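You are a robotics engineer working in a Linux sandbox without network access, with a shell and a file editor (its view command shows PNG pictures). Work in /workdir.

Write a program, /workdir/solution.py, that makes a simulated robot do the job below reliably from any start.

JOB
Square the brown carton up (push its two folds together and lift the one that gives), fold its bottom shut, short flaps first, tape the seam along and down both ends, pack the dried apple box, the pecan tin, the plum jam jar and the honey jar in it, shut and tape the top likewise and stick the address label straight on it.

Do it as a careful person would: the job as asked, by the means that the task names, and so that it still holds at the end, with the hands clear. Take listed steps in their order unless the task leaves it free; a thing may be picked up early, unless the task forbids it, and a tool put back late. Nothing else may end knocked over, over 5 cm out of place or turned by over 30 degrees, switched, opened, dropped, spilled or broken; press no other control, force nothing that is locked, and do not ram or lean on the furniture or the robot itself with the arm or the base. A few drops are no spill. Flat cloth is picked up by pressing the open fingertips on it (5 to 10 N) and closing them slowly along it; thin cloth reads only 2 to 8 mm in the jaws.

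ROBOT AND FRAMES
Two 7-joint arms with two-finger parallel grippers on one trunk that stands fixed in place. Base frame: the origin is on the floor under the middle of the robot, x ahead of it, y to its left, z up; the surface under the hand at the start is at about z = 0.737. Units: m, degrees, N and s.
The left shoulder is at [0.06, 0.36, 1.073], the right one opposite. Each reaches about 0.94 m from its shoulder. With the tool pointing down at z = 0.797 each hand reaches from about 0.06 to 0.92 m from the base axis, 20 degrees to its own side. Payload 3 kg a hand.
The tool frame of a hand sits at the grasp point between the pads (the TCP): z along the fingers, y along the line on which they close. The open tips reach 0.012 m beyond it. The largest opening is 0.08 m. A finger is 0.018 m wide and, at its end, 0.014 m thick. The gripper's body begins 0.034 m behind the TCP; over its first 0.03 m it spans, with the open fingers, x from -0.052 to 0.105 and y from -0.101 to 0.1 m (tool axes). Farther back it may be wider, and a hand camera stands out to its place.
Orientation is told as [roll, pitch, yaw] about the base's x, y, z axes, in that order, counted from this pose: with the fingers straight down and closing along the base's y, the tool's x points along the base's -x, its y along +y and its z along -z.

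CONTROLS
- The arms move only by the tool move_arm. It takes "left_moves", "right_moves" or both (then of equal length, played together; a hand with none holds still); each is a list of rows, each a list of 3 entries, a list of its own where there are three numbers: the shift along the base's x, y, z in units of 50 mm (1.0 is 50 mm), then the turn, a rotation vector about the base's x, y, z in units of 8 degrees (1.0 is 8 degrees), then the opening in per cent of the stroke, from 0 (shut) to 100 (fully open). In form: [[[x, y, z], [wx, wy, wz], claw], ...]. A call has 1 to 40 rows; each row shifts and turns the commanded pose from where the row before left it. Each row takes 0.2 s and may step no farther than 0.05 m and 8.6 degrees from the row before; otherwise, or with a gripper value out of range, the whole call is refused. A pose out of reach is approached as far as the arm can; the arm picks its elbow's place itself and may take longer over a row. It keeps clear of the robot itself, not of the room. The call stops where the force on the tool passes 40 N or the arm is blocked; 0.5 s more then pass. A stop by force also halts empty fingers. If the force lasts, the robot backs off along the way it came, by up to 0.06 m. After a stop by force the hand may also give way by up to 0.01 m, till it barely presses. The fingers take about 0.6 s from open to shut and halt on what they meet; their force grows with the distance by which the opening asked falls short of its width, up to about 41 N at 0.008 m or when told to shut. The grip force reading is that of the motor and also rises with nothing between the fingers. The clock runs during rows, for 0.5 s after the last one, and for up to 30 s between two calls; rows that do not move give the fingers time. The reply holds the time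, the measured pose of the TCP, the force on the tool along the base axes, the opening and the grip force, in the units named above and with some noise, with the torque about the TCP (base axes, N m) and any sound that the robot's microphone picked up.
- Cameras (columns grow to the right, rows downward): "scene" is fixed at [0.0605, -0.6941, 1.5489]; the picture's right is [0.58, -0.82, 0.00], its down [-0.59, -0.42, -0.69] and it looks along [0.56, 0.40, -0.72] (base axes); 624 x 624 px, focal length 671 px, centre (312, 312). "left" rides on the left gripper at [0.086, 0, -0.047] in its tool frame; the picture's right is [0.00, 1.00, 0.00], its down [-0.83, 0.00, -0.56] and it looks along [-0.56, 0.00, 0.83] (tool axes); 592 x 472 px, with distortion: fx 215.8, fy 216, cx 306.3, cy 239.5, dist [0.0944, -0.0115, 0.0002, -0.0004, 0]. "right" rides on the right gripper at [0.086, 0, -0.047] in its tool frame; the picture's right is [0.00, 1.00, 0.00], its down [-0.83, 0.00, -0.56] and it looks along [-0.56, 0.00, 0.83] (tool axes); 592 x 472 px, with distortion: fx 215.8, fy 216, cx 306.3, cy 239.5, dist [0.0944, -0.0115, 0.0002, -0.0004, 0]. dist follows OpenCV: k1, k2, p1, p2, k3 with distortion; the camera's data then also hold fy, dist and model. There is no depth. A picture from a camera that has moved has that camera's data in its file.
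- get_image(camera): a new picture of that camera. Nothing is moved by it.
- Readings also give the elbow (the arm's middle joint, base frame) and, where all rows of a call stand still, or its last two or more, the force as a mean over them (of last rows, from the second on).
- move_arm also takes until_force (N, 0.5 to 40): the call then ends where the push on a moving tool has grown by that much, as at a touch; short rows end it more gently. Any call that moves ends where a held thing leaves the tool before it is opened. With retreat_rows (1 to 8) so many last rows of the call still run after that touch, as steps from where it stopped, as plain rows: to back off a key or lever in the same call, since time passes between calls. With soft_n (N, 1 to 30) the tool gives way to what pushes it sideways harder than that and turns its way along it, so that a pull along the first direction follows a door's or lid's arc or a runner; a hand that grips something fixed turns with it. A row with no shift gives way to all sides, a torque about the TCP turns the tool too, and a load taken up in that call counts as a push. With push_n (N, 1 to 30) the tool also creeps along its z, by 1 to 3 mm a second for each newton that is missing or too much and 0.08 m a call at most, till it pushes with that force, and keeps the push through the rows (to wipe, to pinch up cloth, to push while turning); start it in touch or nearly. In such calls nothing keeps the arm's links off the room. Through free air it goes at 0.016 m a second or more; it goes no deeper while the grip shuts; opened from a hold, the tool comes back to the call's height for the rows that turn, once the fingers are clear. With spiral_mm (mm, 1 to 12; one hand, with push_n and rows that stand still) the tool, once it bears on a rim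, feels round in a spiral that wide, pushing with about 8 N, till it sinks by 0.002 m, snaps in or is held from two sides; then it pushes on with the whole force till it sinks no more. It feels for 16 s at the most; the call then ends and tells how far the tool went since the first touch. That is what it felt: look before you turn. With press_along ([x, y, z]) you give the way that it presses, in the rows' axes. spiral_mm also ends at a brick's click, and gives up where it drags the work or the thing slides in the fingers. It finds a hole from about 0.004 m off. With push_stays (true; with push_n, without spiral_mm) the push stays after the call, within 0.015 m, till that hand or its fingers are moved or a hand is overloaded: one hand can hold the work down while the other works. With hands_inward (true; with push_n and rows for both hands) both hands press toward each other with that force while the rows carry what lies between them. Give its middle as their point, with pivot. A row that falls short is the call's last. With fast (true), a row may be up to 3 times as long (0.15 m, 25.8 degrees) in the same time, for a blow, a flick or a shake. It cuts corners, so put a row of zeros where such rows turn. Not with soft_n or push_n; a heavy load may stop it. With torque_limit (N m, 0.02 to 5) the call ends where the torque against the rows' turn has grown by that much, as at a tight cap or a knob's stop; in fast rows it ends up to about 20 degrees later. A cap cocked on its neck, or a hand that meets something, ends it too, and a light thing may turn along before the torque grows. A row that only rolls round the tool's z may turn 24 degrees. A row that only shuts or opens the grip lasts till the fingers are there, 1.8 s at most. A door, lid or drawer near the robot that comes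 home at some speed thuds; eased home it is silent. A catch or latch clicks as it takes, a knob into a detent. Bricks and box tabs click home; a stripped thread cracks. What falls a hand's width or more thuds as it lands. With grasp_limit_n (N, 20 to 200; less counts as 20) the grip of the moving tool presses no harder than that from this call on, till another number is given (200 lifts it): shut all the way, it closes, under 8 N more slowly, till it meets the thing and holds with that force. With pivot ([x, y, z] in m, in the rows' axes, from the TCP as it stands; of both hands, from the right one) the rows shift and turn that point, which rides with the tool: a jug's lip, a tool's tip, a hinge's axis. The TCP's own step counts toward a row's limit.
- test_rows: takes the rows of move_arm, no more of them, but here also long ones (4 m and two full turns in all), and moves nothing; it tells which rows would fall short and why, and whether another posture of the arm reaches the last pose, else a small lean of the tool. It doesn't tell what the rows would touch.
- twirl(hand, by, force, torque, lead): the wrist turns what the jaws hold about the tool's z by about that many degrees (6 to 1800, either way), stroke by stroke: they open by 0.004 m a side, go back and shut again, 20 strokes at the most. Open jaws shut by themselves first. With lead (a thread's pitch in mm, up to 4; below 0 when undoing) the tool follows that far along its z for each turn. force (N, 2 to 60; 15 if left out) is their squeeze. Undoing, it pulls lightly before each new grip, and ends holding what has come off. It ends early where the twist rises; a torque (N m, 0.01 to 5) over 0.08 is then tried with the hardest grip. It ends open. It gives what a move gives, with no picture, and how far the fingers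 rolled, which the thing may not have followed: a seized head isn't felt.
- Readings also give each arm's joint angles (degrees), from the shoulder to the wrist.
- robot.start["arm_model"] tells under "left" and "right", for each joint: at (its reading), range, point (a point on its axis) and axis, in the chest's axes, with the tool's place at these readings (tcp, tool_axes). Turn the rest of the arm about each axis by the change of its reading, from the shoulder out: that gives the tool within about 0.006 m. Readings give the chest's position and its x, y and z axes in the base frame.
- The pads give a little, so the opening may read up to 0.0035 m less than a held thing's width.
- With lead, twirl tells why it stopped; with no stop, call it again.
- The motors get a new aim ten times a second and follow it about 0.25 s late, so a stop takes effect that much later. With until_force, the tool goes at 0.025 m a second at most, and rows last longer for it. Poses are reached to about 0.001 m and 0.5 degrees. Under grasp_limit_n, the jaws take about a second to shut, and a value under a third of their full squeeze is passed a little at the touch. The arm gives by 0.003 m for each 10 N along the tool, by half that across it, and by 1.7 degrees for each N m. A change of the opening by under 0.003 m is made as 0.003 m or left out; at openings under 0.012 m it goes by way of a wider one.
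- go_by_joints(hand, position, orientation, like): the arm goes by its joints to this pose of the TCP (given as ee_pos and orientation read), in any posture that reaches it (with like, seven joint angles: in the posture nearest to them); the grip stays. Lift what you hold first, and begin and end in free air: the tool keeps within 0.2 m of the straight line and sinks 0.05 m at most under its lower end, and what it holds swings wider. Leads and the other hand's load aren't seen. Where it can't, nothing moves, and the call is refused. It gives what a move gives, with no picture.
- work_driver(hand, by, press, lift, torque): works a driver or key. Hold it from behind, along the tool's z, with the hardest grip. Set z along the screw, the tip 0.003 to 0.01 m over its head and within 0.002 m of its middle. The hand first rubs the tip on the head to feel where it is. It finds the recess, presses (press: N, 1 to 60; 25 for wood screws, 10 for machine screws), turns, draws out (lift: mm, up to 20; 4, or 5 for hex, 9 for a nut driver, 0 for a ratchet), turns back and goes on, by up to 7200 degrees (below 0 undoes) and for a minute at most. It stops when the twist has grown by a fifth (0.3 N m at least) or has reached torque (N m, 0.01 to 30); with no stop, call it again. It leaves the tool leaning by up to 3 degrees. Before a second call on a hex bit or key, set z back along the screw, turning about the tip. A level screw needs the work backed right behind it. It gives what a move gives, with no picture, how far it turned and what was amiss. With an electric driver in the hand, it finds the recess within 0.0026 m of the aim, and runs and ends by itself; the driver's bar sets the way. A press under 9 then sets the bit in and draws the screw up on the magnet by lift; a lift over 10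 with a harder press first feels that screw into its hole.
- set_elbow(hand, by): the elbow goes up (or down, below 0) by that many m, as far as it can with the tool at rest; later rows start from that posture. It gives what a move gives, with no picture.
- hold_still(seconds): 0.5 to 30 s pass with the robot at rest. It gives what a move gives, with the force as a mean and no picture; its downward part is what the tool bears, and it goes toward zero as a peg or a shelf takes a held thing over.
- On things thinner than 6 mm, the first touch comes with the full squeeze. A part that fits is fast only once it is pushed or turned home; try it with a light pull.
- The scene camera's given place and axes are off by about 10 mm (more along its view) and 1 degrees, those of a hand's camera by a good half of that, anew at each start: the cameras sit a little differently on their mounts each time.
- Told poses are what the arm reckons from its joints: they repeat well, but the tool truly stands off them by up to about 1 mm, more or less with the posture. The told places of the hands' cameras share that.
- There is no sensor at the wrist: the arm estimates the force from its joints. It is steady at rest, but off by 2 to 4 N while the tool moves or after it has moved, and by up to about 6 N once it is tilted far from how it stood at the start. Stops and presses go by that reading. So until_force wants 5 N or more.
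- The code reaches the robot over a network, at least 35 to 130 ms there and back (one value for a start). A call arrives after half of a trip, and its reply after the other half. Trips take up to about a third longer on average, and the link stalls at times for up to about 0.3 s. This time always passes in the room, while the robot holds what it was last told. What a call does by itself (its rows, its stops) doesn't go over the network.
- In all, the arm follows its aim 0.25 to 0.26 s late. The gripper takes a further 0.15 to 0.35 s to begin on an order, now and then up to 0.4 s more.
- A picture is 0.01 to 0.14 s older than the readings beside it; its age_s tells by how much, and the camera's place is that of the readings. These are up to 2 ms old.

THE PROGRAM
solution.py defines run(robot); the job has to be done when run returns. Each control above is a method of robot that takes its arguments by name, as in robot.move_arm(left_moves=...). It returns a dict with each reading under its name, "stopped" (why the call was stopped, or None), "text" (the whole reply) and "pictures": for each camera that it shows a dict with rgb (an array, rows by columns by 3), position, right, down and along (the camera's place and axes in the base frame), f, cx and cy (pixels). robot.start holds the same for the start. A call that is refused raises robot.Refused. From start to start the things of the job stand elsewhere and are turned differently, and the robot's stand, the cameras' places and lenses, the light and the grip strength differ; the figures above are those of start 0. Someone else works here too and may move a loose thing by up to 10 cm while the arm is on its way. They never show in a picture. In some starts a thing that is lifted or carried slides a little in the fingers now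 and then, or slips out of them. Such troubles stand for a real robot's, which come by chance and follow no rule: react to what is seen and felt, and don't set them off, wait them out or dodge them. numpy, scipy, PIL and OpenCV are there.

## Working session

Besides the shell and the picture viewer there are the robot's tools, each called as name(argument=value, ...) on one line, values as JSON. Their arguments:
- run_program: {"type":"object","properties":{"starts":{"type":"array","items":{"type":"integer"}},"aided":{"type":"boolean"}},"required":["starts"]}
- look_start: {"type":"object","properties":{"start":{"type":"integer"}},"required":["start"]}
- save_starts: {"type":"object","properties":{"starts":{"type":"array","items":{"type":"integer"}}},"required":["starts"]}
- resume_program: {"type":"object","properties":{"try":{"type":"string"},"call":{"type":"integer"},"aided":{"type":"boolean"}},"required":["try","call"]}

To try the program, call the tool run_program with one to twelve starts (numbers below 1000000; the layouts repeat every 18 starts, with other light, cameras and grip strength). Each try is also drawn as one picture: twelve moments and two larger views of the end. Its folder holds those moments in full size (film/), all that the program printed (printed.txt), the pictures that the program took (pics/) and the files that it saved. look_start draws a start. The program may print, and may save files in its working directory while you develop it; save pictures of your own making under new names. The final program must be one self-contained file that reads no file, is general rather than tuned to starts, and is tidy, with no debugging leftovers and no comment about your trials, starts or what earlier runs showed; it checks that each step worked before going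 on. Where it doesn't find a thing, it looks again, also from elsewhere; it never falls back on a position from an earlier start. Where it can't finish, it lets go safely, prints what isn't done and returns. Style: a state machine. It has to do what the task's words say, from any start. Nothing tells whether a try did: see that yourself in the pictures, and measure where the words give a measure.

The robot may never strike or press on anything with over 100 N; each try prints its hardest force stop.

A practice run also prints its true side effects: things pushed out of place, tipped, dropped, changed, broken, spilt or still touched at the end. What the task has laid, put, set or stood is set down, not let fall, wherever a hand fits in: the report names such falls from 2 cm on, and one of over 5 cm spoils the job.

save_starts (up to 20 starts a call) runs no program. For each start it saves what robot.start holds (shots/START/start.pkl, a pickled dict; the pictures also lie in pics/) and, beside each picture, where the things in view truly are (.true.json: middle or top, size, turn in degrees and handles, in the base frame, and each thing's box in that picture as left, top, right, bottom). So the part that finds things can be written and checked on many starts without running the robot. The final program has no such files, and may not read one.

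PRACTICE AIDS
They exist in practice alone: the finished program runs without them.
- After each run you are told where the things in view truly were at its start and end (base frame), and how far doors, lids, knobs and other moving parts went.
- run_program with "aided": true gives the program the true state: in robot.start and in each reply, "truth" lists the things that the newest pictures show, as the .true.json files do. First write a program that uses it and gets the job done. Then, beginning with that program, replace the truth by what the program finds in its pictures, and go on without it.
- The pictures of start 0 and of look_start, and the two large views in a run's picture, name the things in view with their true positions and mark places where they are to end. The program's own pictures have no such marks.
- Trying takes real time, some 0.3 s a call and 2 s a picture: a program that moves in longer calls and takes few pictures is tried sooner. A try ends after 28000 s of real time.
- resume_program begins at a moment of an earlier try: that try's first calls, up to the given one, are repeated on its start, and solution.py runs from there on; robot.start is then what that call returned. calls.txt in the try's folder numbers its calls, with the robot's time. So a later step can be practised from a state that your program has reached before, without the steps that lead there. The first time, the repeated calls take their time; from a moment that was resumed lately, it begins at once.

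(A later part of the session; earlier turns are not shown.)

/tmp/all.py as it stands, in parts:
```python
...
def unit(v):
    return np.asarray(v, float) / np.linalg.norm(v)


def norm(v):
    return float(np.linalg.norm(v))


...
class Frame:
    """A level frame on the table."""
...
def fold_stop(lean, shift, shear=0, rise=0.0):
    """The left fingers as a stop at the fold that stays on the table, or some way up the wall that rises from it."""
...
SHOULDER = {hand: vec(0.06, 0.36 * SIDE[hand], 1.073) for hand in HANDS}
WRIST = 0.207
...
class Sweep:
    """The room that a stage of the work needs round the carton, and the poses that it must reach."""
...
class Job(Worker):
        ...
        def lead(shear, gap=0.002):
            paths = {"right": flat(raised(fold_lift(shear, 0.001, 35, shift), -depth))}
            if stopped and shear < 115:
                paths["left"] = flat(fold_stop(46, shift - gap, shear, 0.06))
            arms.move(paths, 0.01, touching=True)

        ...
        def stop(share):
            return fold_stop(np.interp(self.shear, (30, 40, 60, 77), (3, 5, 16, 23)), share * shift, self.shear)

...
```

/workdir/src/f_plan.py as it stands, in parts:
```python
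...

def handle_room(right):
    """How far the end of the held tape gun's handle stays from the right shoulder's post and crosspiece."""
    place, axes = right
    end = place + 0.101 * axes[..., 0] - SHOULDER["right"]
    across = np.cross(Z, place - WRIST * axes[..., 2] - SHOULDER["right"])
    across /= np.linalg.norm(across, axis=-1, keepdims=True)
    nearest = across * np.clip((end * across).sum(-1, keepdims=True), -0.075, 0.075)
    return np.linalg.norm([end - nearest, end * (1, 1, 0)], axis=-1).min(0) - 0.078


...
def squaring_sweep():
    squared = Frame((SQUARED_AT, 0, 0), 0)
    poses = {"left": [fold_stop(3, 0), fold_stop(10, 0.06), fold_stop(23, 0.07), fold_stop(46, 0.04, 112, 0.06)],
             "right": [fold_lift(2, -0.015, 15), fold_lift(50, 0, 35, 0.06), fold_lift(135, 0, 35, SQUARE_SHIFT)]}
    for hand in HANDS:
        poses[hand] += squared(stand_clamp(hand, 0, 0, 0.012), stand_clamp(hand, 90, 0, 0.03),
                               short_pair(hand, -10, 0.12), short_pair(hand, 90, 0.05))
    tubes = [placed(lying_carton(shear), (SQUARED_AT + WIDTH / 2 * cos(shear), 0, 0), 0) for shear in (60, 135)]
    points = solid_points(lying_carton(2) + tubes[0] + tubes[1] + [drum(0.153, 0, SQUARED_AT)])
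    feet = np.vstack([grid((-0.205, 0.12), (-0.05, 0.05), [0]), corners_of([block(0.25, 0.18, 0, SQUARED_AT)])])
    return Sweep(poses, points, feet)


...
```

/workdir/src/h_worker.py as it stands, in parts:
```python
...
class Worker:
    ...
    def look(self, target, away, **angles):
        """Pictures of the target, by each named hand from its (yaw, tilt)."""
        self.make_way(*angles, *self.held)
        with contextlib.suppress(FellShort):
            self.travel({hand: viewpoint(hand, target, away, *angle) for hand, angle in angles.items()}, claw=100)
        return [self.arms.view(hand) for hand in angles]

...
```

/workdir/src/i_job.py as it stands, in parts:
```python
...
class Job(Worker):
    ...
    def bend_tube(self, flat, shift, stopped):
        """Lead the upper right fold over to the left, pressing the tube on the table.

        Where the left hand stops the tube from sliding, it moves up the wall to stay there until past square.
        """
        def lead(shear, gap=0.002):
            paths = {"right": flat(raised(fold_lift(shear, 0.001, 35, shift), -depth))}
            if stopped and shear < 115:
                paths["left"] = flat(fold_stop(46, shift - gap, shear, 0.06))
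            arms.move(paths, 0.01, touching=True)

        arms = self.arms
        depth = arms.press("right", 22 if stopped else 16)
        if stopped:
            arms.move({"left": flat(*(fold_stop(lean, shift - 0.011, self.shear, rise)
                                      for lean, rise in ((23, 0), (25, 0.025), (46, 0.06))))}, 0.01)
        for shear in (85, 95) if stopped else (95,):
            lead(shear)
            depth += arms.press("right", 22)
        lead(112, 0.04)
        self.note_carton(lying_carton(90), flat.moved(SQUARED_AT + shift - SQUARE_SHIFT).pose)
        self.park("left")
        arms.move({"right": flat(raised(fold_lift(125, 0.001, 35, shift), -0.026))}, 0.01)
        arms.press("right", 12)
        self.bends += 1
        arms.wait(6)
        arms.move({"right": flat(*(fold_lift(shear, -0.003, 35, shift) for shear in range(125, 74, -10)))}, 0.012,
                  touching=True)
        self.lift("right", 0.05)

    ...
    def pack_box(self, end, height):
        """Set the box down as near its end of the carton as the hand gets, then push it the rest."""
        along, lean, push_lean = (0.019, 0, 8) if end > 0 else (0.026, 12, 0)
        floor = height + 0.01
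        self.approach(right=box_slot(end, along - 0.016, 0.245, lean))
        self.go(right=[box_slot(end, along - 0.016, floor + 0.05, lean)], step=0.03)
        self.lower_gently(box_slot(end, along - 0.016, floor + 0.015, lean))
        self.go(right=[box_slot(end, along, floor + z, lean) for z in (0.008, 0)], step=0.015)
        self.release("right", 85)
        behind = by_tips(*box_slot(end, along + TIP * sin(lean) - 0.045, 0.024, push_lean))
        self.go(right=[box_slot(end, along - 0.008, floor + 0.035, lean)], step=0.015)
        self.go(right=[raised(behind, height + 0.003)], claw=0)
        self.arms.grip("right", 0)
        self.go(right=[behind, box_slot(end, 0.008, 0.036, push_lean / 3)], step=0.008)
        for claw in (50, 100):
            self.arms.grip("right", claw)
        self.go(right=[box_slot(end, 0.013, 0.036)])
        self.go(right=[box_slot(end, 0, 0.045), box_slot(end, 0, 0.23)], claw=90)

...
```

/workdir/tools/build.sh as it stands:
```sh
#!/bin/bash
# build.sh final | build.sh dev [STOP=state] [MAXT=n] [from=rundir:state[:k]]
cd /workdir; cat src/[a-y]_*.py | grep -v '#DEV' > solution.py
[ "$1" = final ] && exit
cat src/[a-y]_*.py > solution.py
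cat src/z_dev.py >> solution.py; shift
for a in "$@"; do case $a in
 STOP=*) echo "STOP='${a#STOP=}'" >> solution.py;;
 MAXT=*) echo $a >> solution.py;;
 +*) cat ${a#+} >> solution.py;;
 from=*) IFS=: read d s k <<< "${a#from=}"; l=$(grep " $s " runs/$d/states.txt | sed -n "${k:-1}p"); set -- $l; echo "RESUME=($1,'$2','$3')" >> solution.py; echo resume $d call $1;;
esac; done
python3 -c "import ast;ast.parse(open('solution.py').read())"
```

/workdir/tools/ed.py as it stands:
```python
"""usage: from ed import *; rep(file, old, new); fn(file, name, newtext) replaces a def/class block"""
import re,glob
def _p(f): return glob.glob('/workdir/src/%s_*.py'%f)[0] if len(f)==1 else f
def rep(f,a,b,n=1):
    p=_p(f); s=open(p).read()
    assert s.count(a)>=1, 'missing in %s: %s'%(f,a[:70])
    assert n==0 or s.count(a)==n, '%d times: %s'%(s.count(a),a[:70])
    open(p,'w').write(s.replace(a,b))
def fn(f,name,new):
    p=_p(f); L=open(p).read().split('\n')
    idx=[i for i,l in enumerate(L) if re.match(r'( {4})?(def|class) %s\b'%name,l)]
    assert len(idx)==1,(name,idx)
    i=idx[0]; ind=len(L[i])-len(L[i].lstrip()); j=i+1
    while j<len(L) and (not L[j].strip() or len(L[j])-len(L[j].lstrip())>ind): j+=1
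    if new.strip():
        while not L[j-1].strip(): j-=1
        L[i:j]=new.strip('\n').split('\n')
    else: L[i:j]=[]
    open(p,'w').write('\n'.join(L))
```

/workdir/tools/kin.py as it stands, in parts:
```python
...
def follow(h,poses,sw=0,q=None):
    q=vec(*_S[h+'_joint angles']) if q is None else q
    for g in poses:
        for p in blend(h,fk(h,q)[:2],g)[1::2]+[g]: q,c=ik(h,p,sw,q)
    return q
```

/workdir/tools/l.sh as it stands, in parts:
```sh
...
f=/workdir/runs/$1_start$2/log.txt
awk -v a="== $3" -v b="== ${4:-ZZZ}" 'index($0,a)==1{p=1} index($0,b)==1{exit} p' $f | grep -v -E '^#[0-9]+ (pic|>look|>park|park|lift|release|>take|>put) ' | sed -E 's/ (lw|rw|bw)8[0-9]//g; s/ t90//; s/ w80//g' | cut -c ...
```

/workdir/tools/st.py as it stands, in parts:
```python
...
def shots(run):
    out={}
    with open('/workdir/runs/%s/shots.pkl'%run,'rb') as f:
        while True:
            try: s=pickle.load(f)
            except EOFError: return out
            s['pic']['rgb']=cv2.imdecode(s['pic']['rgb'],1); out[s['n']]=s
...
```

```bash
cd /workdir && awk '/^== square/{n++} n==1' runs/072_start1032/log.txt | sed -E 's/ w40//g; s/ (lw|rw|bw)8[0-9]//g' | cut -c1-250; grep -n "def fold_stop" -A14 src/e_poses.py; grep -n "def fold_lift" -A12 src/e_poses.py; grep -n "SQUARE" src/e_poses.py; cat tools/kin.py
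```

```text
== square @66 t133 real155
#67 >look L 384,-143,1059 F0,1,0 w80 | R 384,-377,1060 F0,1,1 w80 lw2 c443,-179,750 y-73 t0  
#68 pic left
#69 pic right
   see carton 0.467,-0.259,-73.141 [2.1] trust 0.66 err -1,1 yaw -0.1 | lw2
#70 >open_tube L 402,-47,824 F1,0,2 | R 531,-472,824 F-2,0,1 lw2 c443,-179,750 y-73 t0  
#71 open_tube L 403,-47,763 F1,1,1 | R 532,-471,765 F-0,-0,1 lw2 c443,-179,750 y-73 t0  
#72 fold R 525,-452,765 F4,-13,2 e5 lw2 c439,-167,750 y-73 t0  
#73 fold R 522,-446,786 F6,-25,2 e6 lw9 c438,-163,750 y-73 t0  
#74 fold R 522,-440,816 F6,-16,4 e4 lw19 c439,-164,750 y-73 t0  
#75 open_tube L 402,-47,764 F-7,18,-2 | R 520,-434,845 F6,-17,7 lw30 c440,-171,751 y-73 t0  
#76 open_tube L 411,-76,766 F-7,17,0 | R 524,-446,871 F5,-16,9 lw41 c450,-201,753 y-73 t1  
#77 open_tube L 420,-104,767 F-7,18,-2 | R 525,-454,893 F3,-16,16 lw52 c458,-230,754 y-73 t2  
#78 open_tube L 425,-121,767 F-7,16,-0 | R 525,-450,909 F3,-12,18 lw62 c464,-248,755 y-73 t2  
#79 open_tube L 426,-122,768 F-5,15,-1 | R 518,-427,921 F2,-11,18 lw72 c465,-250,756 y-73 t3  
#80 open_tube L 425,-121,768 F-4,16,-0 M-1.0,-0.2,0.2 | R 512,-407,927 F6,-12,16 c465,-250,756 y-73 t3  
    joints 31,40,15,125,-26,-6,-5 18,-2,-17,147,-59,41,-58
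#81 bend_tube R 512,-407,927 F3,-14,22 c465,-250,757 y-73 t3  
#82 bend_tube L 424,-123,815 F-1,-2,1 e6 lw78 c464,-250,750 y-73 t0  
    joints 27,41,17,131,-28,-31,-8
#83 bend_tube L 424,-122,816 F-3,2,-0 e3 | R 505,-382,931 F-0,-6,26 e4 c464,-250,750 y-73 t0  
    joints 27,41,17,131,-28,-31,-8 20,-4,-15,148,-57,43,-56
#84 bend_tube R 505,-382,931 F-2,-6,22 c464,-250,750 y-73 t0  
#85 bend_tube L 422,-112,814 F-3,3,0 e3 | R 495,-355,925 F3,-2,8 e6 lw98 c464,-253,750 y-73 t0  
    joints 26,40,16,133,-28,-33,-8 22,-3,-13,149,-55,45,-54
#86 bend_tube R 495,-355,922 F2,-3,12 e4 lw98 c464,-253,750 y-73 t0  
#87 bend_tube R 495,-354,921 F2,-4,15 e3 lw99 c464,-253,751 y-73 t0  
#88 bend_tube R 495,-354,921 F-2,-3,23 lw99 c464,-253,751 y-73 t0  
#89 bend_tube L 407,-66,811 F-2,0,1 e11 | R 480,-306,905 F-2,1,8 e7 lw117 c465,-253,750 y-73 t0 !! left hand out of reach, approached as far as the arm can: row 6 (row 6: joint 6 at its end (1 is at the shoulder); short by 0.006 m and 0.0 degrees) 
    joints -1,47,45,143,-3,-33,-47 26,-1,-9,149,-53,46,-48
TROUBLE square the left hand did not get where it was sent
#90 back_off L 401,-45,842 F-2,-0,0 lw117 c465,-253,750 y-73 t0  
    joints -7,41,49,148,-4,-31,-44
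#91 back_off R 476,-292,936 F0,-1,-2 e4 lw102 c451,-211,750 y-73 t0  
#92 >park L 401,-46,842 F-2,-0,0 lw102 c451,-211,750 y-73 t0  SET_ELBOW
    joints 3,36,36,148,-20,-32,-26
#93 >park L 370,500,1100 F-0,0,0 lw100 c450,-207,750 y-73 t0  
#94 >park L 371,500,1100 F0,-0,1 lw100 c449,-206,750 y-73 t0  SET_ELBOW
    joints -160,50,143,149,-28,76,2
#95 park L 370,501,1100 F-0,0,0 lw98 c448,-201,750 y-73 t0  GO_BY_JOINTS
    joints -24,-39,-0,151,-0,68,-24
#96 >park R 390,-641,1099 F-0,0,1  c447,-201,750 y-73 t0  
#97 park R 390,-640,1100 F-1,0,2  c447,-201,750 y-73 t0  GO_BY_JOINTS
    joints -4,-25,-33,136,-15,66,-28
28:def fold_stop(lean, shift, shear=0, rise=0.0):
29-    """The left fingers as a stop at the fold that stays on the table, or some way up the wall that rises from it."""
30-    axes = tool(leaning(X, lean), -X)
31-    point = vec(STOP_AT + shift, 0, 0.0025 + 0.016 * sin(lean) + 0.002 * (shear > 10))
32-    if rise:
33-        point = vec(STOP_AT + shift, 0, BOARD) + rot(Y, -shear) @ vec(rise, 0, BOARD)
34-    return by_tips(point + axes[:, 0] * HALF_FINGER, axes)
35-
36-
37-def fold_lift(shear, squeeze, lean, shift=0.0):
38-    """The right fingers against the fold that rises."""
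39-    axes = tool(leaning(X, lean), X)
40-    fold = vec(STOP_AT + LENGTH + shift, 0, BOARD) + (WIDTH - squeeze) * vec(cos(shear), 0, sin(shear))
41-    proud = BOARD * max(sin(shear - lean), sin(lean))
42-    return fold + axes @ vec(HALF_FINGER + proud, 0, -0.003), axes
37:def fold_lift(shear, squeeze, lean, shift=0.0):
38-    """The right fingers against the fold that rises."""
39-    axes = tool(leaning(X, lean), X)
40-    fold = vec(STOP_AT + LENGTH + shift, 0, BOARD) + (WIDTH - squeeze) * vec(cos(shear), 0, sin(shear))
41-    proud = BOARD * max(sin(shear - lean), sin(lean))
42-    return fold + axes @ vec(HALF_FINGER + proud, 0, -0.003), axes
43-
44-
45-def clamp(hand, point, camera, half):
46-    """The pads against a wall from the side, pointing a little down where both can still touch."""
47-    inward, lean = -SIDE[hand] * Y, -12 * camera[2]
48-    axes = tool(inward * cos(lean) + camera * sin(lean), camera)
49-    return by_tips(point - inward * (half + HALF_FINGER * abs(sin(lean))), axes)
10:STOP_AT, SQUARE_SHIFT, FLIP_SHIFT = -0.212, 0.08, -0.02
11:SQUARED_AT = STOP_AT + SQUARE_SHIFT + LENGTH / 2
"""offline kinematics: postures along the elbow swivel"""
exec(open('/workdir/tools/lib.py').read())
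from scipy.optimize import least_squares
_S=pickle.load(open('/workdir/shots/0/start.pkl','rb')); AM=_S['arm_model']; CH=vec(0,0,1.073)
def fk(h,q):
    m=AM[h]; R=np.eye(3); t=np.zeros(3); P=[]
    for j,a in enumerate(q):
        p=vec(*m['point'][j]); P.append(R@p+t+CH); r=rot(m['axis'][j],a-m['at'][j]); t=t+R@(p-r@p); R=R@r
    return R@vec(*m['tcp'])+t+CH,R@np.array(m['tool_axes']).T,P
def swivel(h,q):
    P=fk(h,q)[2]; s=SHOULDER[h]; a=unit(P[5]-s); e=P[3]-s; e=e-a*(a@e); u=unit(Z-a*a[2]); return np.degrees(np.arctan2(-SIDE[h]*np.cross(u,e)@a,u@e))
def ik(h,pose,sw,q0):
    def f(q):
        p,R,_=fk(h,q); return np.r_[(p-pose[0])*1000,rotvec(R@pose[1].T),wrap(swivel(h,q)-sw)]
    r=least_squares(f,q0); return r.x,r.cost
def follow(h,poses,sw=0,q=None):
    q=vec(*_S[h+'_joint angles']) if q is None else q
    for g in poses:
        for p in blend(h,fk(h,q)[:2],g)[1::2]+[g]: q,c=ik(h,p,sw,q)
    return q
```

```bash
cd /workdir && for d in runs/06[4-9]_* runs/07*; do s=${d##*start}; m=$(grep -A1 -E '^#[0-9]+ bend_tube L' $d/log.txt 2>/dev/null | grep joints | awk '{split($2,a,","); printf "%s ", a[6]}' | cut -c1-40); [ -n "$m" ] && echo "L$((s%18)) ${d##*/} $m $(grep -m1 -A4 '^== square' $d/log.txt | grep 'see carton' | cut -c15-36)"; done | sort -V | awk '!s[$1]++ || $1=="L6"'; grep -E "out of reach" runs/072_start1032/log.txt | cut -c1-230
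```

```text
L1 068_start1063 2 2 1 -2  0.600,-0.351,-81.299 [
L4 068_start1012 -8 -8 -9 -9  0.625,-0.128,-73.306 [
L6 068_start1014 -33 -32 -33 -33  0.466,-0.259,-74.529 [
L6 070_start1014 -33 -33 -32 -33  0.466,-0.260,-74.438 [
L6 071_start1014 -33 -33 -33 -33 -33 -33 -33 -32 -32 -33  0.464,-0.260,-73.687 [
L6 072_start1032 -31 -31 -33 -33 -32 -32 -32 -33 -33 -33  0.467,-0.259,-73.141 [
L8 068_start1070 6 -8 -8 -8 -7  0.498,-0.189,-86.319 [
L9 070_start1017 9 9  0.495,-0.314,-97.194 [
L11 070_start1001 28 27 27 28  0.554,-0.320,-104.433 
L13 068_start1003 5 5 5 4  0.578,-0.267,-86.070 [
L14 068_start1040 3 1 1 0 -4  0.491,-0.377,-88.794 [
L15 070_start1023 34 34 34 35  0.611,-0.295,-103.077 
L17 068_start1007 -10 -10 -10 -11  
#89 bend_tube L 407,-66,811 F-2,0,1 w40 e11 | R 480,-306,905 F-2,1,8 w40 e7 lw117 c465,-253,750 y-73 t0 !! left hand out of reach, approached as far as the arm can: row 6 (row 6: joint 6 at its end (1 is at the shoulder); short by
#117 bend_tube L 411,-83,814 F-3,1,-0 w40 e28 | R 485,-322,913 F-5,2,20 w40 M0.4,0.6,-0.1 e14 lw110 c463,-251,750 y-73 t0 !! left hand out of reach, approached as far as the arm can: row 4 (row 4: joint 6 at its end (1 is at the s
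#145 bend_tube L 409,-66,811 F-2,1,1 w40 e11 | R 481,-310,904 F1,1,3 w40 lw118 c465,-259,750 y-73 t0 !! left hand out of reach, approached as far as the arm can: row 6 (row 6: joint 6 at its end (1 is at the shoulder); short by 0.
#173 bend_tube L 410,-74,814 F0,-1,1 w40 e19 | R 483,-315,910 F-5,2,17 w40 M0.5,0.2,-0.1 e8 lw113 c463,-250,750 y-73 t0 !! left hand out of reach, approached as far as the arm can: row 5 (row 5: joint 6 at its end (1 is at the sho
#202 bend_tube L 407,-65,812 F-1,-2,0 w40 e10 | R 481,-308,907 F-4,3,14 w40 e6 lw115 c463,-251,750 y-74 t0 !! left hand out of reach, approached as far as the arm can: row 6 (row 6: joint 6 at its end (1 is at the shoulder); short
#231 bend_tube L 410,-66,811 F0,-1,-1 w40 e11 | R 481,-310,904 F-1,1,4 w40 lw118 c465,-260,750 y-73 t0 !! left hand out of reach, approached as far as the arm can: row 6 (row 6: joint 6 at its end (1 is at the shoulder); short by 
```

```bash
cd /workdir && cat > /tmp/t.py <<'E'
exec(open('/workdir/tools/kin.py').read())
for n,p in dict(L1=(.6,-.351,-81.3),L4=(.625,-.128,-73.3),L6=(.467,-.259,-73.1),L8=(.498,-.189,-86.3),L9=(.495,-.314,-97),L13=(.578,-.267,-86),L14=(.491,-.377,-88.8),a=(.467,-.259,-83),b=(.467,-.33,-73),c=(.52,-.259,-73),d=(.467,-.15,-80),e=(.55,-.1,-60)).items():
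    f=Frame(p,.737); P=f(fold_stop(3,0),fold_stop(23,.07),fold_stop(46,.04,112,.06))
    place,axes=P[-1]; arm=place-WRIST*axes[:,2]-SHOULDER['left']; out=unit(arm*(1,1,0))@axes[:,2]
    print(n,'d %.2f out %.2f  room %.3f'%(norm(arm[:2]),out,norm(arm[:2])-.5*out-.16),[follow('left',P,sw)[4:6].round().tolist() for sw in (-20,0,20)])
E
python3 /tmp/t.py; cat tools/plansim.py | head -40
```

```text
L1 d 0.60 out 0.51  room 0.187 [[107.0, 40.0], [96.0, 26.0], [80.0, 12.0]]
L4 d 0.48 out 0.40  room 0.122 [[112.0, 49.0], [104.0, 33.0], [97.0, 17.0]]
L6 d 0.41 out 0.62  room -0.062 [[136.0, 39.0], [139.0, 26.0], [-209.0, 14.0]]
L8 d 0.46 out 0.34  room 0.126 [[110.0, 52.0], [102.0, 36.0], [95.0, 19.0]]
L9 d 0.57 out 0.32  room 0.254 [[99.0, 52.0], [87.0, 37.0], [70.0, 22.0]]
L13 d 0.56 out 0.38  room 0.207 [[104.0, 49.0], [93.0, 34.0], [78.0, 19.0]]
L14 d 0.57 out 0.49  room 0.162 [[110.0, 42.0], [100.0, 28.0], [88.0, 13.0]]
a d 0.45 out 0.49  room 0.043 [[121.0, 45.0], [117.0, 30.0], [-55.0, -28.0]]
b d 0.46 out 0.66  room -0.031 [[137.0, 32.0], [141.0, 20.0], [-201.0, 10.0]]
c d 0.45 out 0.59  room -0.006 [[129.0, 39.0], [129.0, 25.0], [-32.0, -32.0]]
d d 0.38 out 0.40  room 0.015 [[120.0, 51.0], [117.0, 35.0], [-57.0, -32.0]]
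e d 0.34 out 0.59  room -0.114 [[139.0, 44.0], [141.0, 31.0], [-209.0, 19.0]]
"""kinematic test of the goods planner on the 18 layouts with nudges"""
import sys
exec(open('/workdir/tools/lib.py').read())
from multiprocessing import Pool
class R: start=pickle.load(open('/workdir/shots/0/start.pkl','rb')); Refused=KeyError
class S(Job):
    def park(s,*a): pass
    def make_way(s,*a): pass
    def look(s,*a,**k): return []
    def see_carton(s,*a,**k): return [0,0,0,0]
    def locate(s,n,*a,**k): return s.room.things[n]
    def take(s,n,h,choose,**k):
        g=choose(s.room.things[n]); s.held[h]=n,s.room.things.pop(n),g; return g
    def put(s,h,p):
        n,f,g=s.held.pop(h); s.room.things[n]=Found(f.shape,p+s.rng.normal(0,1,3)*(.0015,.0015,1),s.room.table,1); s.ops.append(h[0].upper()+n[:2])
    def slide(s,h,f,g,goal,*a): s.ops.append('slide'+('' if f is s.carton else '-box'))
    def pack_box(s,*a): s.held.pop('right')
    pack_jar=pack_box
def one(a):
    i,k=a; j=S(R()); j.room,flat=world(i); j.note_carton(lying_carton(2),flat); j.ops=[]; j.rng=rng=np.random.default_rng(i*100+k)
    for _ in range(200 if k else 0):
        n=GOODS[rng.integers(4)]; f=j.room.things[n]; g=Found(f.shape,f.pose+heading(rng.uniform(0,360))*rng.uniform(.04,.1)+Z*rng.uniform(-20,20),j.room.table,1)
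        if j.room.clearance(solid_points(g.blocks),j.room.others(n))>.005 and distance(g.origin,j.room.top)<-.05 and norm(g.origin[:2])<.9: j.room.things[n]=g; break
    t=time.time()
    try:
        while True:
            j.visits['lay_out']+=1
            if j.lay_out()!='lay_out': break
        j.ops.append('| spot %s %.0f %.0f |'%(np.round(j.spot,2).tolist(),1000*j.room.margins(j.closing,j.spot[None])[0][0],1000*j.room.margins(j.squaring,j.carton.pose[None])[0][0])); j.note_carton(upright(-52,-5,0,0),j.spot); j.reserved=np.zeros((0,3))
        for _ in range(12):
            if j.pack()!='pack': break
        r='ok'
    except Trouble as e: r='FAIL '+str(e)
    return i,k,r,'%.0fs'%(time.time()-t),' '.join(j.ops)
if __name__=='__main__':
    res=Pool(os.cpu_count()).map(one,[(i,k) for k in range(int(sys.argv[1])) for i in range(18)])
    for r in res:
        if r[1]==0 and len(sys.argv)>2 or r[2]!='ok': print(*r)
    print(sum(r[2]=='ok' for r in res),'of',len(res))
```

```bash
cd /workdir && cat > /tmp/e.py <<'E'
exec(open('/workdir/tools/ed.py').read())
rep('f','''def handle_room(right):''','''def wrist_room(left):
    """About how much nearer the left hand could come before its wrist is bent back to the stop."""
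    place, axes = left
    arm = (place - WRIST * axes[..., 2] - SHOULDER["left"]) * (1, 1, 0)
    length = np.linalg.norm(arm, axis=-1)
    return length - 0.5 * (arm * axes[..., 2]).sum(-1) / length - 0.19


def handle_room(right):''')
rep('f','''    return Sweep(poses, points, feet)
''','''    return Sweep(poses, points, feet, [(wrist_room, [fold_stop(46, 0.04, 112, 0.06)])])
''')
rep('i','''        lead(112, 0.04)
''','''        with contextlib.suppress(FellShort):
            lead(112, 0.04)
''')
E
python3 /tmp/e.py; OMP_NUM_THREADS=1 timeout 550 python3 tools/plansim.py 1 v
```

```text
0 0 ok 6s Lho Ldr slide | spot [0.59, -0.18, 5.0] 20 23 | Ldr
1 0 ok 3s Lho Lpl Ldr | spot [0.6, -0.28, 0.0] 21 15 | Ldr
2 0 ok 6s Lho slide | spot [0.56, -0.15, 12.5] 22 27 |
3 0 ok 3s Lho slide-box Lpe | spot [0.63, -0.21, -5.0] 17 12 | Ldr
4 0 ok 5s Lpl Ldr slide | spot [0.65, -0.23, -10.0] 13 26 | Ldr
5 0 ok 6s Lho Lpl Ldr slide | spot [0.57, -0.11, 12.5] 18 21 |
6 0 ok 7s Lho Lpl slide | spot [0.54, -0.21, 10.0] 7 20 |
7 0 ok 6s Lho Ldr slide | spot [0.56, -0.26, 5.0] 15 22 | Ldr
8 0 ok 6s slide-box Ldr Lpe slide | spot [0.55, -0.09, 15.0] 14 26 | Ldr
9 0 ok 9s Lho Rpl Lpe slide | spot [0.56, -0.2, 10.0] 22 22 |
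10 0 ok 4s slide | spot [0.56, -0.2, 10.0] 19 25 |
11 0 ok 5s Lpl Ldr slide | spot [0.59, -0.22, 5.0] 22 23 | Ldr
12 0 ok 3s slide | spot [0.62, -0.2, -2.5] 19 22 | Ldr
13 0 ok 3s Lho Lpl slide-box | spot [0.59, -0.28, 2.5] 22 21 |
14 0 ok 5s Lpl slide | spot [0.52, -0.38, 2.5] 7 27 |
15 0 ok 4s Lho Rpl Lpe slide | spot [0.64, -0.26, -10.0] 17 22 |
16 0 ok 4s Lho Lpl Ldr slide | spot [0.61, -0.17, 0.0] 18 23 |
17 0 ok 6s Lho slide-box slide-box slide | spot [0.56, -0.24, 5.0] 5 25 |
18 of 18
```

```bash
cd /workdir && awk '/^#31[5-9] |^#32[0-4] /{p=1} /^#325 /{p=0} p' runs/072_start1058/log.txt | cut -c1-200; echo; awk '/^#331 /{p=1} /^#343 /{p=0} p' runs/072_start1035/log.txt | cut -c1-180
```

```text
#315 take R 526,62,754 F-1,-0,3 w54  c511,-470,785 y-178 t90  
#316 take R 525,62,784 F0,1,-2 w54  c511,-470,785 y-178 t90  
#317 >approach R 510,-413,979 F-0,1,-2 w54 ftf-49 lw87 c511,-470,785 y-178 t90  
#318 pack_box R 510,-411,815 F-1,1,-2 w54 ftf-49 lw87 c511,-470,785 y-178 t90  
#319 lower_gently R 510,-413,780 F-2,2,0 w54 M-0.3,-0.3,-0.0 ftf-49 lw87 c511,-470,785 y-178 t90  
#320 pack_box R 528,-410,768 F-3,1,-2 w54 e3 ftf-49 ltf-2 lw87 c514,-469,785 y-178 t90 !! the right forearm leant on something, up to 32 N 
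#321 release R 527,-411,767 F-1,1,-0 w68 ftf-49 lw87 c515,-469,785 y-178 t90 !! the right forearm leant on something, up to 32 N 
#322 pack_box R 517,-412,798 F-0,1,-1 w68 ftf-49 lw87 c515,-469,785 y-178 t90 !! the right forearm leant on something, up to 21 N 
#323 pack_box R 482,-413,794 F1,1,-0 w0 ftf-49 c513,-470,785 y-178 t90  
#324 pack_box R 482,-414,794 F1,1,-0 w0 ftf-49 c513,-470,785 y-178 t90  

#331 pack_box R 551,-229,980 F-1,0,-0 w72 ftf-49 lw87 c564,-289,801 y-170 t90  
== check_packed @331 t720 real950
#332 >look R 551,-228,964 F-0,1,1 w80 M-0.4,-0.3,0.0 ftf-49 lw87 c564,-289,801 y-170 t90  
#333 pic right
   see dried apple box 0.456,-0.242,99.752 trust 0.68 shape0 err -2,-1 -2.2 
== pack @333 t723 real953
#334 >look R 514,-814,1045 F1,0,1 w80  c564,-289,801 y-170 t90  
#335 pic right
   see pecan tin 0.520,-0.820,21.979 trust 0.93 shape0 err 0,0 -0.0 
#336 >look L 464,-85,1147 F0,0,1 w80 | R 463,-320,1147 F-1,1,1 w80 ftf-49 lw87 c564,-289,801 y-170 t90  
#337 pic left
#338 pic right
   see carton 0.544,-0.204,10.323 [-48.4   0.5  -1.9   0.2] trust 0.70 err -1,-0 yaw 0.3 | ftf-49 lw87
#339 >park L 370,501,1101 F-1,2,-0 w80 ftf-49 lw87 c564,-289,801 y-170 t90  
#340 >take R 515,-822,849 F-1,2,1 w80 M-0.3,-0.3,-0.1  c564,-289,801 y-170 t90  
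#341 pic right
   see pecan tin 0.522,-0.820,21.682 trust 0.89 shape0 err 2,0 -0.3 
#342 >take R 517,-822,832 F-0,0,1 w67  c564,-289,801 y-170 t90  
```

```bash
cd /workdir && grep -H "leant" runs/06[6-9]*/log.txt runs/07*/log.txt | sed -E 's#runs/##; s#/log.txt##; s/ (M[-0-9.,]+|c[-0-9,]+|w[0-9]+|t90)//g; s/leant on something,//' | cut -c1-170 | head -20; grep -n "def box_slot" -A10 src/e_poses.py; grep -n "HINGE.*=\|FLAP.*=" src/b_shapes.py; cat tools/moved.py
```

```text
068_start1014:#175 lay_tape R 232,-333,1047 F2,-5,0 lw87 y5 !! the right upper arm  up to 4 N heard: rip
068_start1014:#176 meet_wall R 236,-332,1047 F-3,-3,-3 lw87 y5 !! the right upper arm  up to 4 N
068_start1014:#211 turn_in_clamp L 504,-199,881 F-2,-1,0 e43 | R 526,-423,872 F-2,-3,0 e33 lw87 y5 !! the left wrist  up to 38 N stopped in row 4 (left hand): the arm was
068_start1014:#212 back_off L 505,-195,880 F-4,-1,-0 e30 lw87 y5 !! the left wrist  up to 15 N stopped in row 2 (left hand): the arm was blocked; the commanded pose is no
068_start1014:#229 turn_in_clamp L 506,-198,880 F-3,-1,-1 e41 | R 527,-422,871 F-2,-3,0 e33 lw87 y5 !! the left wrist  up to 39 N stopped in row 4 (left hand): the arm wa
068_start1014:#247 turn_in_clamp L 506,-199,879 F-2,-1,-2 e41 | R 527,-423,869 F-2,-3,-0 e31 lw87 y5 !! the left wrist  up to 38 N stopped in row 4 (left hand): the arm w
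068_start1040:#221 lay_tape R 189,-381,1054 F6,-2,6 lw87 y-5 !! the right upper arm  up to 10 N heard: rip
068_start1040:#222 withdraw_gun R 184,-382,1057 F12,-7,-1 lw87 y-5 !! the right upper arm  up to 16 N heard: snap
068_start1040:#223 withdraw_gun R 315,-391,1195 F-1,0,-6 lw87 y-5 !! the right upper arm  up to 14 N
068_start1072:#226 turn_in_clamp L 538,-98,847 F-2,1,0 lw87 y10 !! left hand out of reach, approached as far as the arm can: row 1 the left wrist  up to 32 N stopped (lef
070_start1004:#196 lay_tape R 198,-373,1064 F14,-2,1 e3 lw87 y0 !! the right upper arm  up to 13 N heard: rip 
070_start1004:#197 withdraw_gun R 191,-374,1066 F16,-4,-4 lw87 y0 !! the right upper arm  up to 17 N 
070_start1004:#198 withdraw_gun R 322,-369,1203 F3,2,-8 e4 lw87 y0 !! the right upper arm  up to 13 N 
070_start1004:#250 lay_tape R 201,-375,1064 F21,-9,8 e6 lw87 y0 !! the right upper arm  up to 27 N heard: rip, snap 
070_start1004:#251 withdraw_gun R 192,-374,1065 F22,-7,-7 e3 lw87 y0 !! the right upper arm  up to 25 N 
070_start1004:#252 withdraw_gun R 320,-368,1202 F2,1,-7 e5 lw87 y0 !! the right upper arm  up to 19 N 
070_start1004:#331 lay_tape R 211,-332,1081 F21,-4,2 e23 lw87 y-2 !! right hand out of reach, approached as far as the arm can: row 10 (row 10: the arm would meet the rob
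070_start1004:#332 withdraw_gun R 211,-331,1081 F21,-4,2 e12 lw87 y-2 !! right hand out of reach, approached as far as the arm can: row 1 (row 1: the arm would meet the r
070_start1004:#333 back_off L 488,-242,962 F1,2,-1 e12 lw87 y-2 !! the right upper arm  up to 20 N 
070_start1004:#334 >park L 370,500,1102 F2,-2,1 lw87 y-2 !! the right upper arm  up to 20 N 
145:def box_slot(end, along, height, lean=0):
146-    """The right hand across the open carton, with its camera to the left."""
147-    return vec(end * along, -0.027, height), rot(Y, lean) @ tool(-Z, Y)
148-
149-
150-def jar_slot(side, lean, height):
151-    return vec(0, side * (0.028 + 0.0008 * lean), height), tool(leaning(side * Y, lean), -side * Y)
152-
153-
154-def label_pinch(along, height, camera):
155-    """In the label's frame: the fingers over and under its free end."""
4:LENGTH, WIDTH, BOARD, FLAP = 0.24, 0.17, 0.004, 0.0865
"""moved.py RUN : bystanders whose true place changed during a run"""
import pickle,glob,sys,numpy as np
for f in sorted(glob.glob('/workdir/runs/%s_*/shots.pkl'%sys.argv[1])):
    last={}; out=[]
    with open(f,'rb') as h:
        while True:
            try: s=pickle.load(h)
            except EOFError: break
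            for n,t in s['T'].items():
                if 'centre' not in t or any(w in n for w in ('carton','jar','tin','apple','address','tape gun')): continue
                c=np.array(t['centre'])
                if n in last and np.linalg.norm(c-last[n][1])>.0025: out.append('%s #%d-%d(%s) %s'%(n,last[n][0],s['n'],s['state'],((c-last[n][1])*1000).round()))
                last[n]=s['n'],c
    if out: print(f.split('/')[-2],'; '.join(out))
```

```bash
cd /workdir && cat > /tmp/t.py <<'E'
exec(open('/workdir/tools/st.py').read())
S=shots('072_start1035')
print([(n,s['T']['feeder pane']['centre'],s['T']['feeder pane'].get('size')) for n,s in S.items() if 'feeder pane' in s['T']])
E
python3 /tmp/t.py; cat > /tmp/e.py <<'E'
exec(open('/workdir/tools/ed.py').read())
rep('i','floor = height + 0.01\n','floor = height + 0.013\n')
rep('i','along - 0.016, floor + 0.015, lean','along - 0.016, floor + 0.012, lean')
rep('i','for z in (0.008, 0)], step=0.015)','for z in (0.005, 0)], step=0.015)')
rep('i','floor + 0.035, lean','floor + 0.032, lean')
E
python3 /tmp/e.py; cat exp/slip.py; cat exp/drop.py; cat tools/slip.sh; tools/build.sh dev MAXT=8
```

```text
[(108, [0.536, -1.182, 0.801], [0.076, 0.003, 0.098]), (335, [0.536, -1.182, 0.801], [0.076, 0.003, 0.098]), (341, [0.533, -1.221, 0.801], [0.076, 0.003, 0.098])]

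SL = {'n': 0, 'max': 4, 'rng': None, 'job': None, 'p': .012, 'pin': .05, 'names': GOODS}
_init = Job.__init__
def init(self, robot):
    _init(self, robot); SL['job'] = self; SL['rng'] = np.random.default_rng(int(1e5 * abs(robot.start['left_ee_pos'][1])) + SL.get('seed', 0))
Job.__init__ = init
_c2 = Arms.call
def call2(self, control, **k):
    j = SL['job']
    if control == 'move_arm' and SL['n'] < SL['max'] and 'until_force' not in k and 'grasp_limit_n' not in k:
        for h, (name, f, g) in j.held.items():
            rows = k.get(h + '_moves')
            if not rows or name not in SL['names'] or len(rows) < 3: continue
            p = self.pose(h)[0].copy()
            for i, r in enumerate(rows):
                p += vec(*r[0]) * .05
                over = j.packing and np.all(np.abs(j.carton.local(p)[:2]) < (.1, .06))
                if SL['rng'].random() < (SL['pin'] if over else SL['p']):
                    SL['n'] += 1; w = min(100, (self.opening(h) + .012) / .0008)
                    r = _c2(self, control, **{h + '_moves': rows[:max(0, i - 1)] + [[a, b, w] for a, b, _ in rows[max(0, i - 1):i + 3]]})
                    t = TR.get({GUN: 'red tape gun'}.get(name, name)); log('SLIP', name, _f(p, 1000), 'over' if over else '')
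                    self.grip(h, 0) if 0 else None
                    return {**r, 'stopped': 'the held thing left the tool'}
    return _c2(self, control, **k)
Arms.call = call2

def lay_out(self):
    A = self.arms; T = self.room.table
    self.reserved = np.zeros((0, 3))
    for name, ang in ((JAM, 90), (HONEY, 145), (APPLES, 80), (PECANS, 80)):
        try:
            f = self.room.things[name]
            def choose(found):
                G = self.grasps(name, found, "left")
                if name == HONEY: G = sorted(G, key=lambda g: g[1][2, 0] + 0.3 * (found.axes @ g[1])[0, 0] * -1)
                if not G: raise Trouble('none')
                return G[0]
            self.park("right")
            g = self.take(name, "left", choose)
            P = self.room.places(0.02, 0.08) + Z * (T + .002)
            P = P[(P[:, 0] < .66) & (P[:, 1] > -.15) & (P[:, 1] < .4)]
            p = P[self.room.clearance(P[:, None], self.room.things).argmax()]
            lean0 = np.degrees(np.arcsin(g[1][2, 0]))
            if 'jar' in name: pose = (p + Z * .06, tool(leaning(X, min(ang + lean0, 88)), Z))
            else: pose = (p + Z * .085, tool(leaning(X, ang), Y))
            if name == HONEY: pose = (p + Z * .16, tool(leaning(X, 108), Z))
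            log('drop', name, p, lean0)
            self.travel({"left": raised(pose, .05)}); A.move({"left": [pose]}, .01, until_force=12)
            self.release("left", 100); A.move({"left": [raised(backed(pose, .08), .05), raised(backed(pose, .08), .15)]})
            self.look(p, .35, left=(-20, 12))
            t = TR[name]; log('now', name, t['centre'], t['yaw'], t['tilt'], t.get('size'))
            self.room.things[name] = Found(f.shape, [*t['centre'][:2], t['yaw']], T, 1)
        except Trouble as e:
            log('TR', e); self.recover()
    for name in GOODS:
        for away, a in ((.4, (-50, 12)), (.2, (0, 30))): self.look(self.room.things[name].origin, away, left=a)
    self.look(vec(.58, 0, T), .42, right=(60, 18))
    raise SystemExit
Job.lay_out = lay_out
#!/bin/bash
# slip.sh run start nth lines
grep -v -E 'joints|pic |park |>look|clear_away|release|back_off' /workdir/runs/$1_start$2/log.txt | awk '/^SLIP/{n++} n>='$3 | head -$4 | sed -E 's/ (lw|rw)8[0-9]//; s/ c[0-9]+,.*t90//; s/; the commanded.*//; s/ \(the readings.*//; s/ ftf-[0-9]+//' | cut -c1-${W:-170}
```

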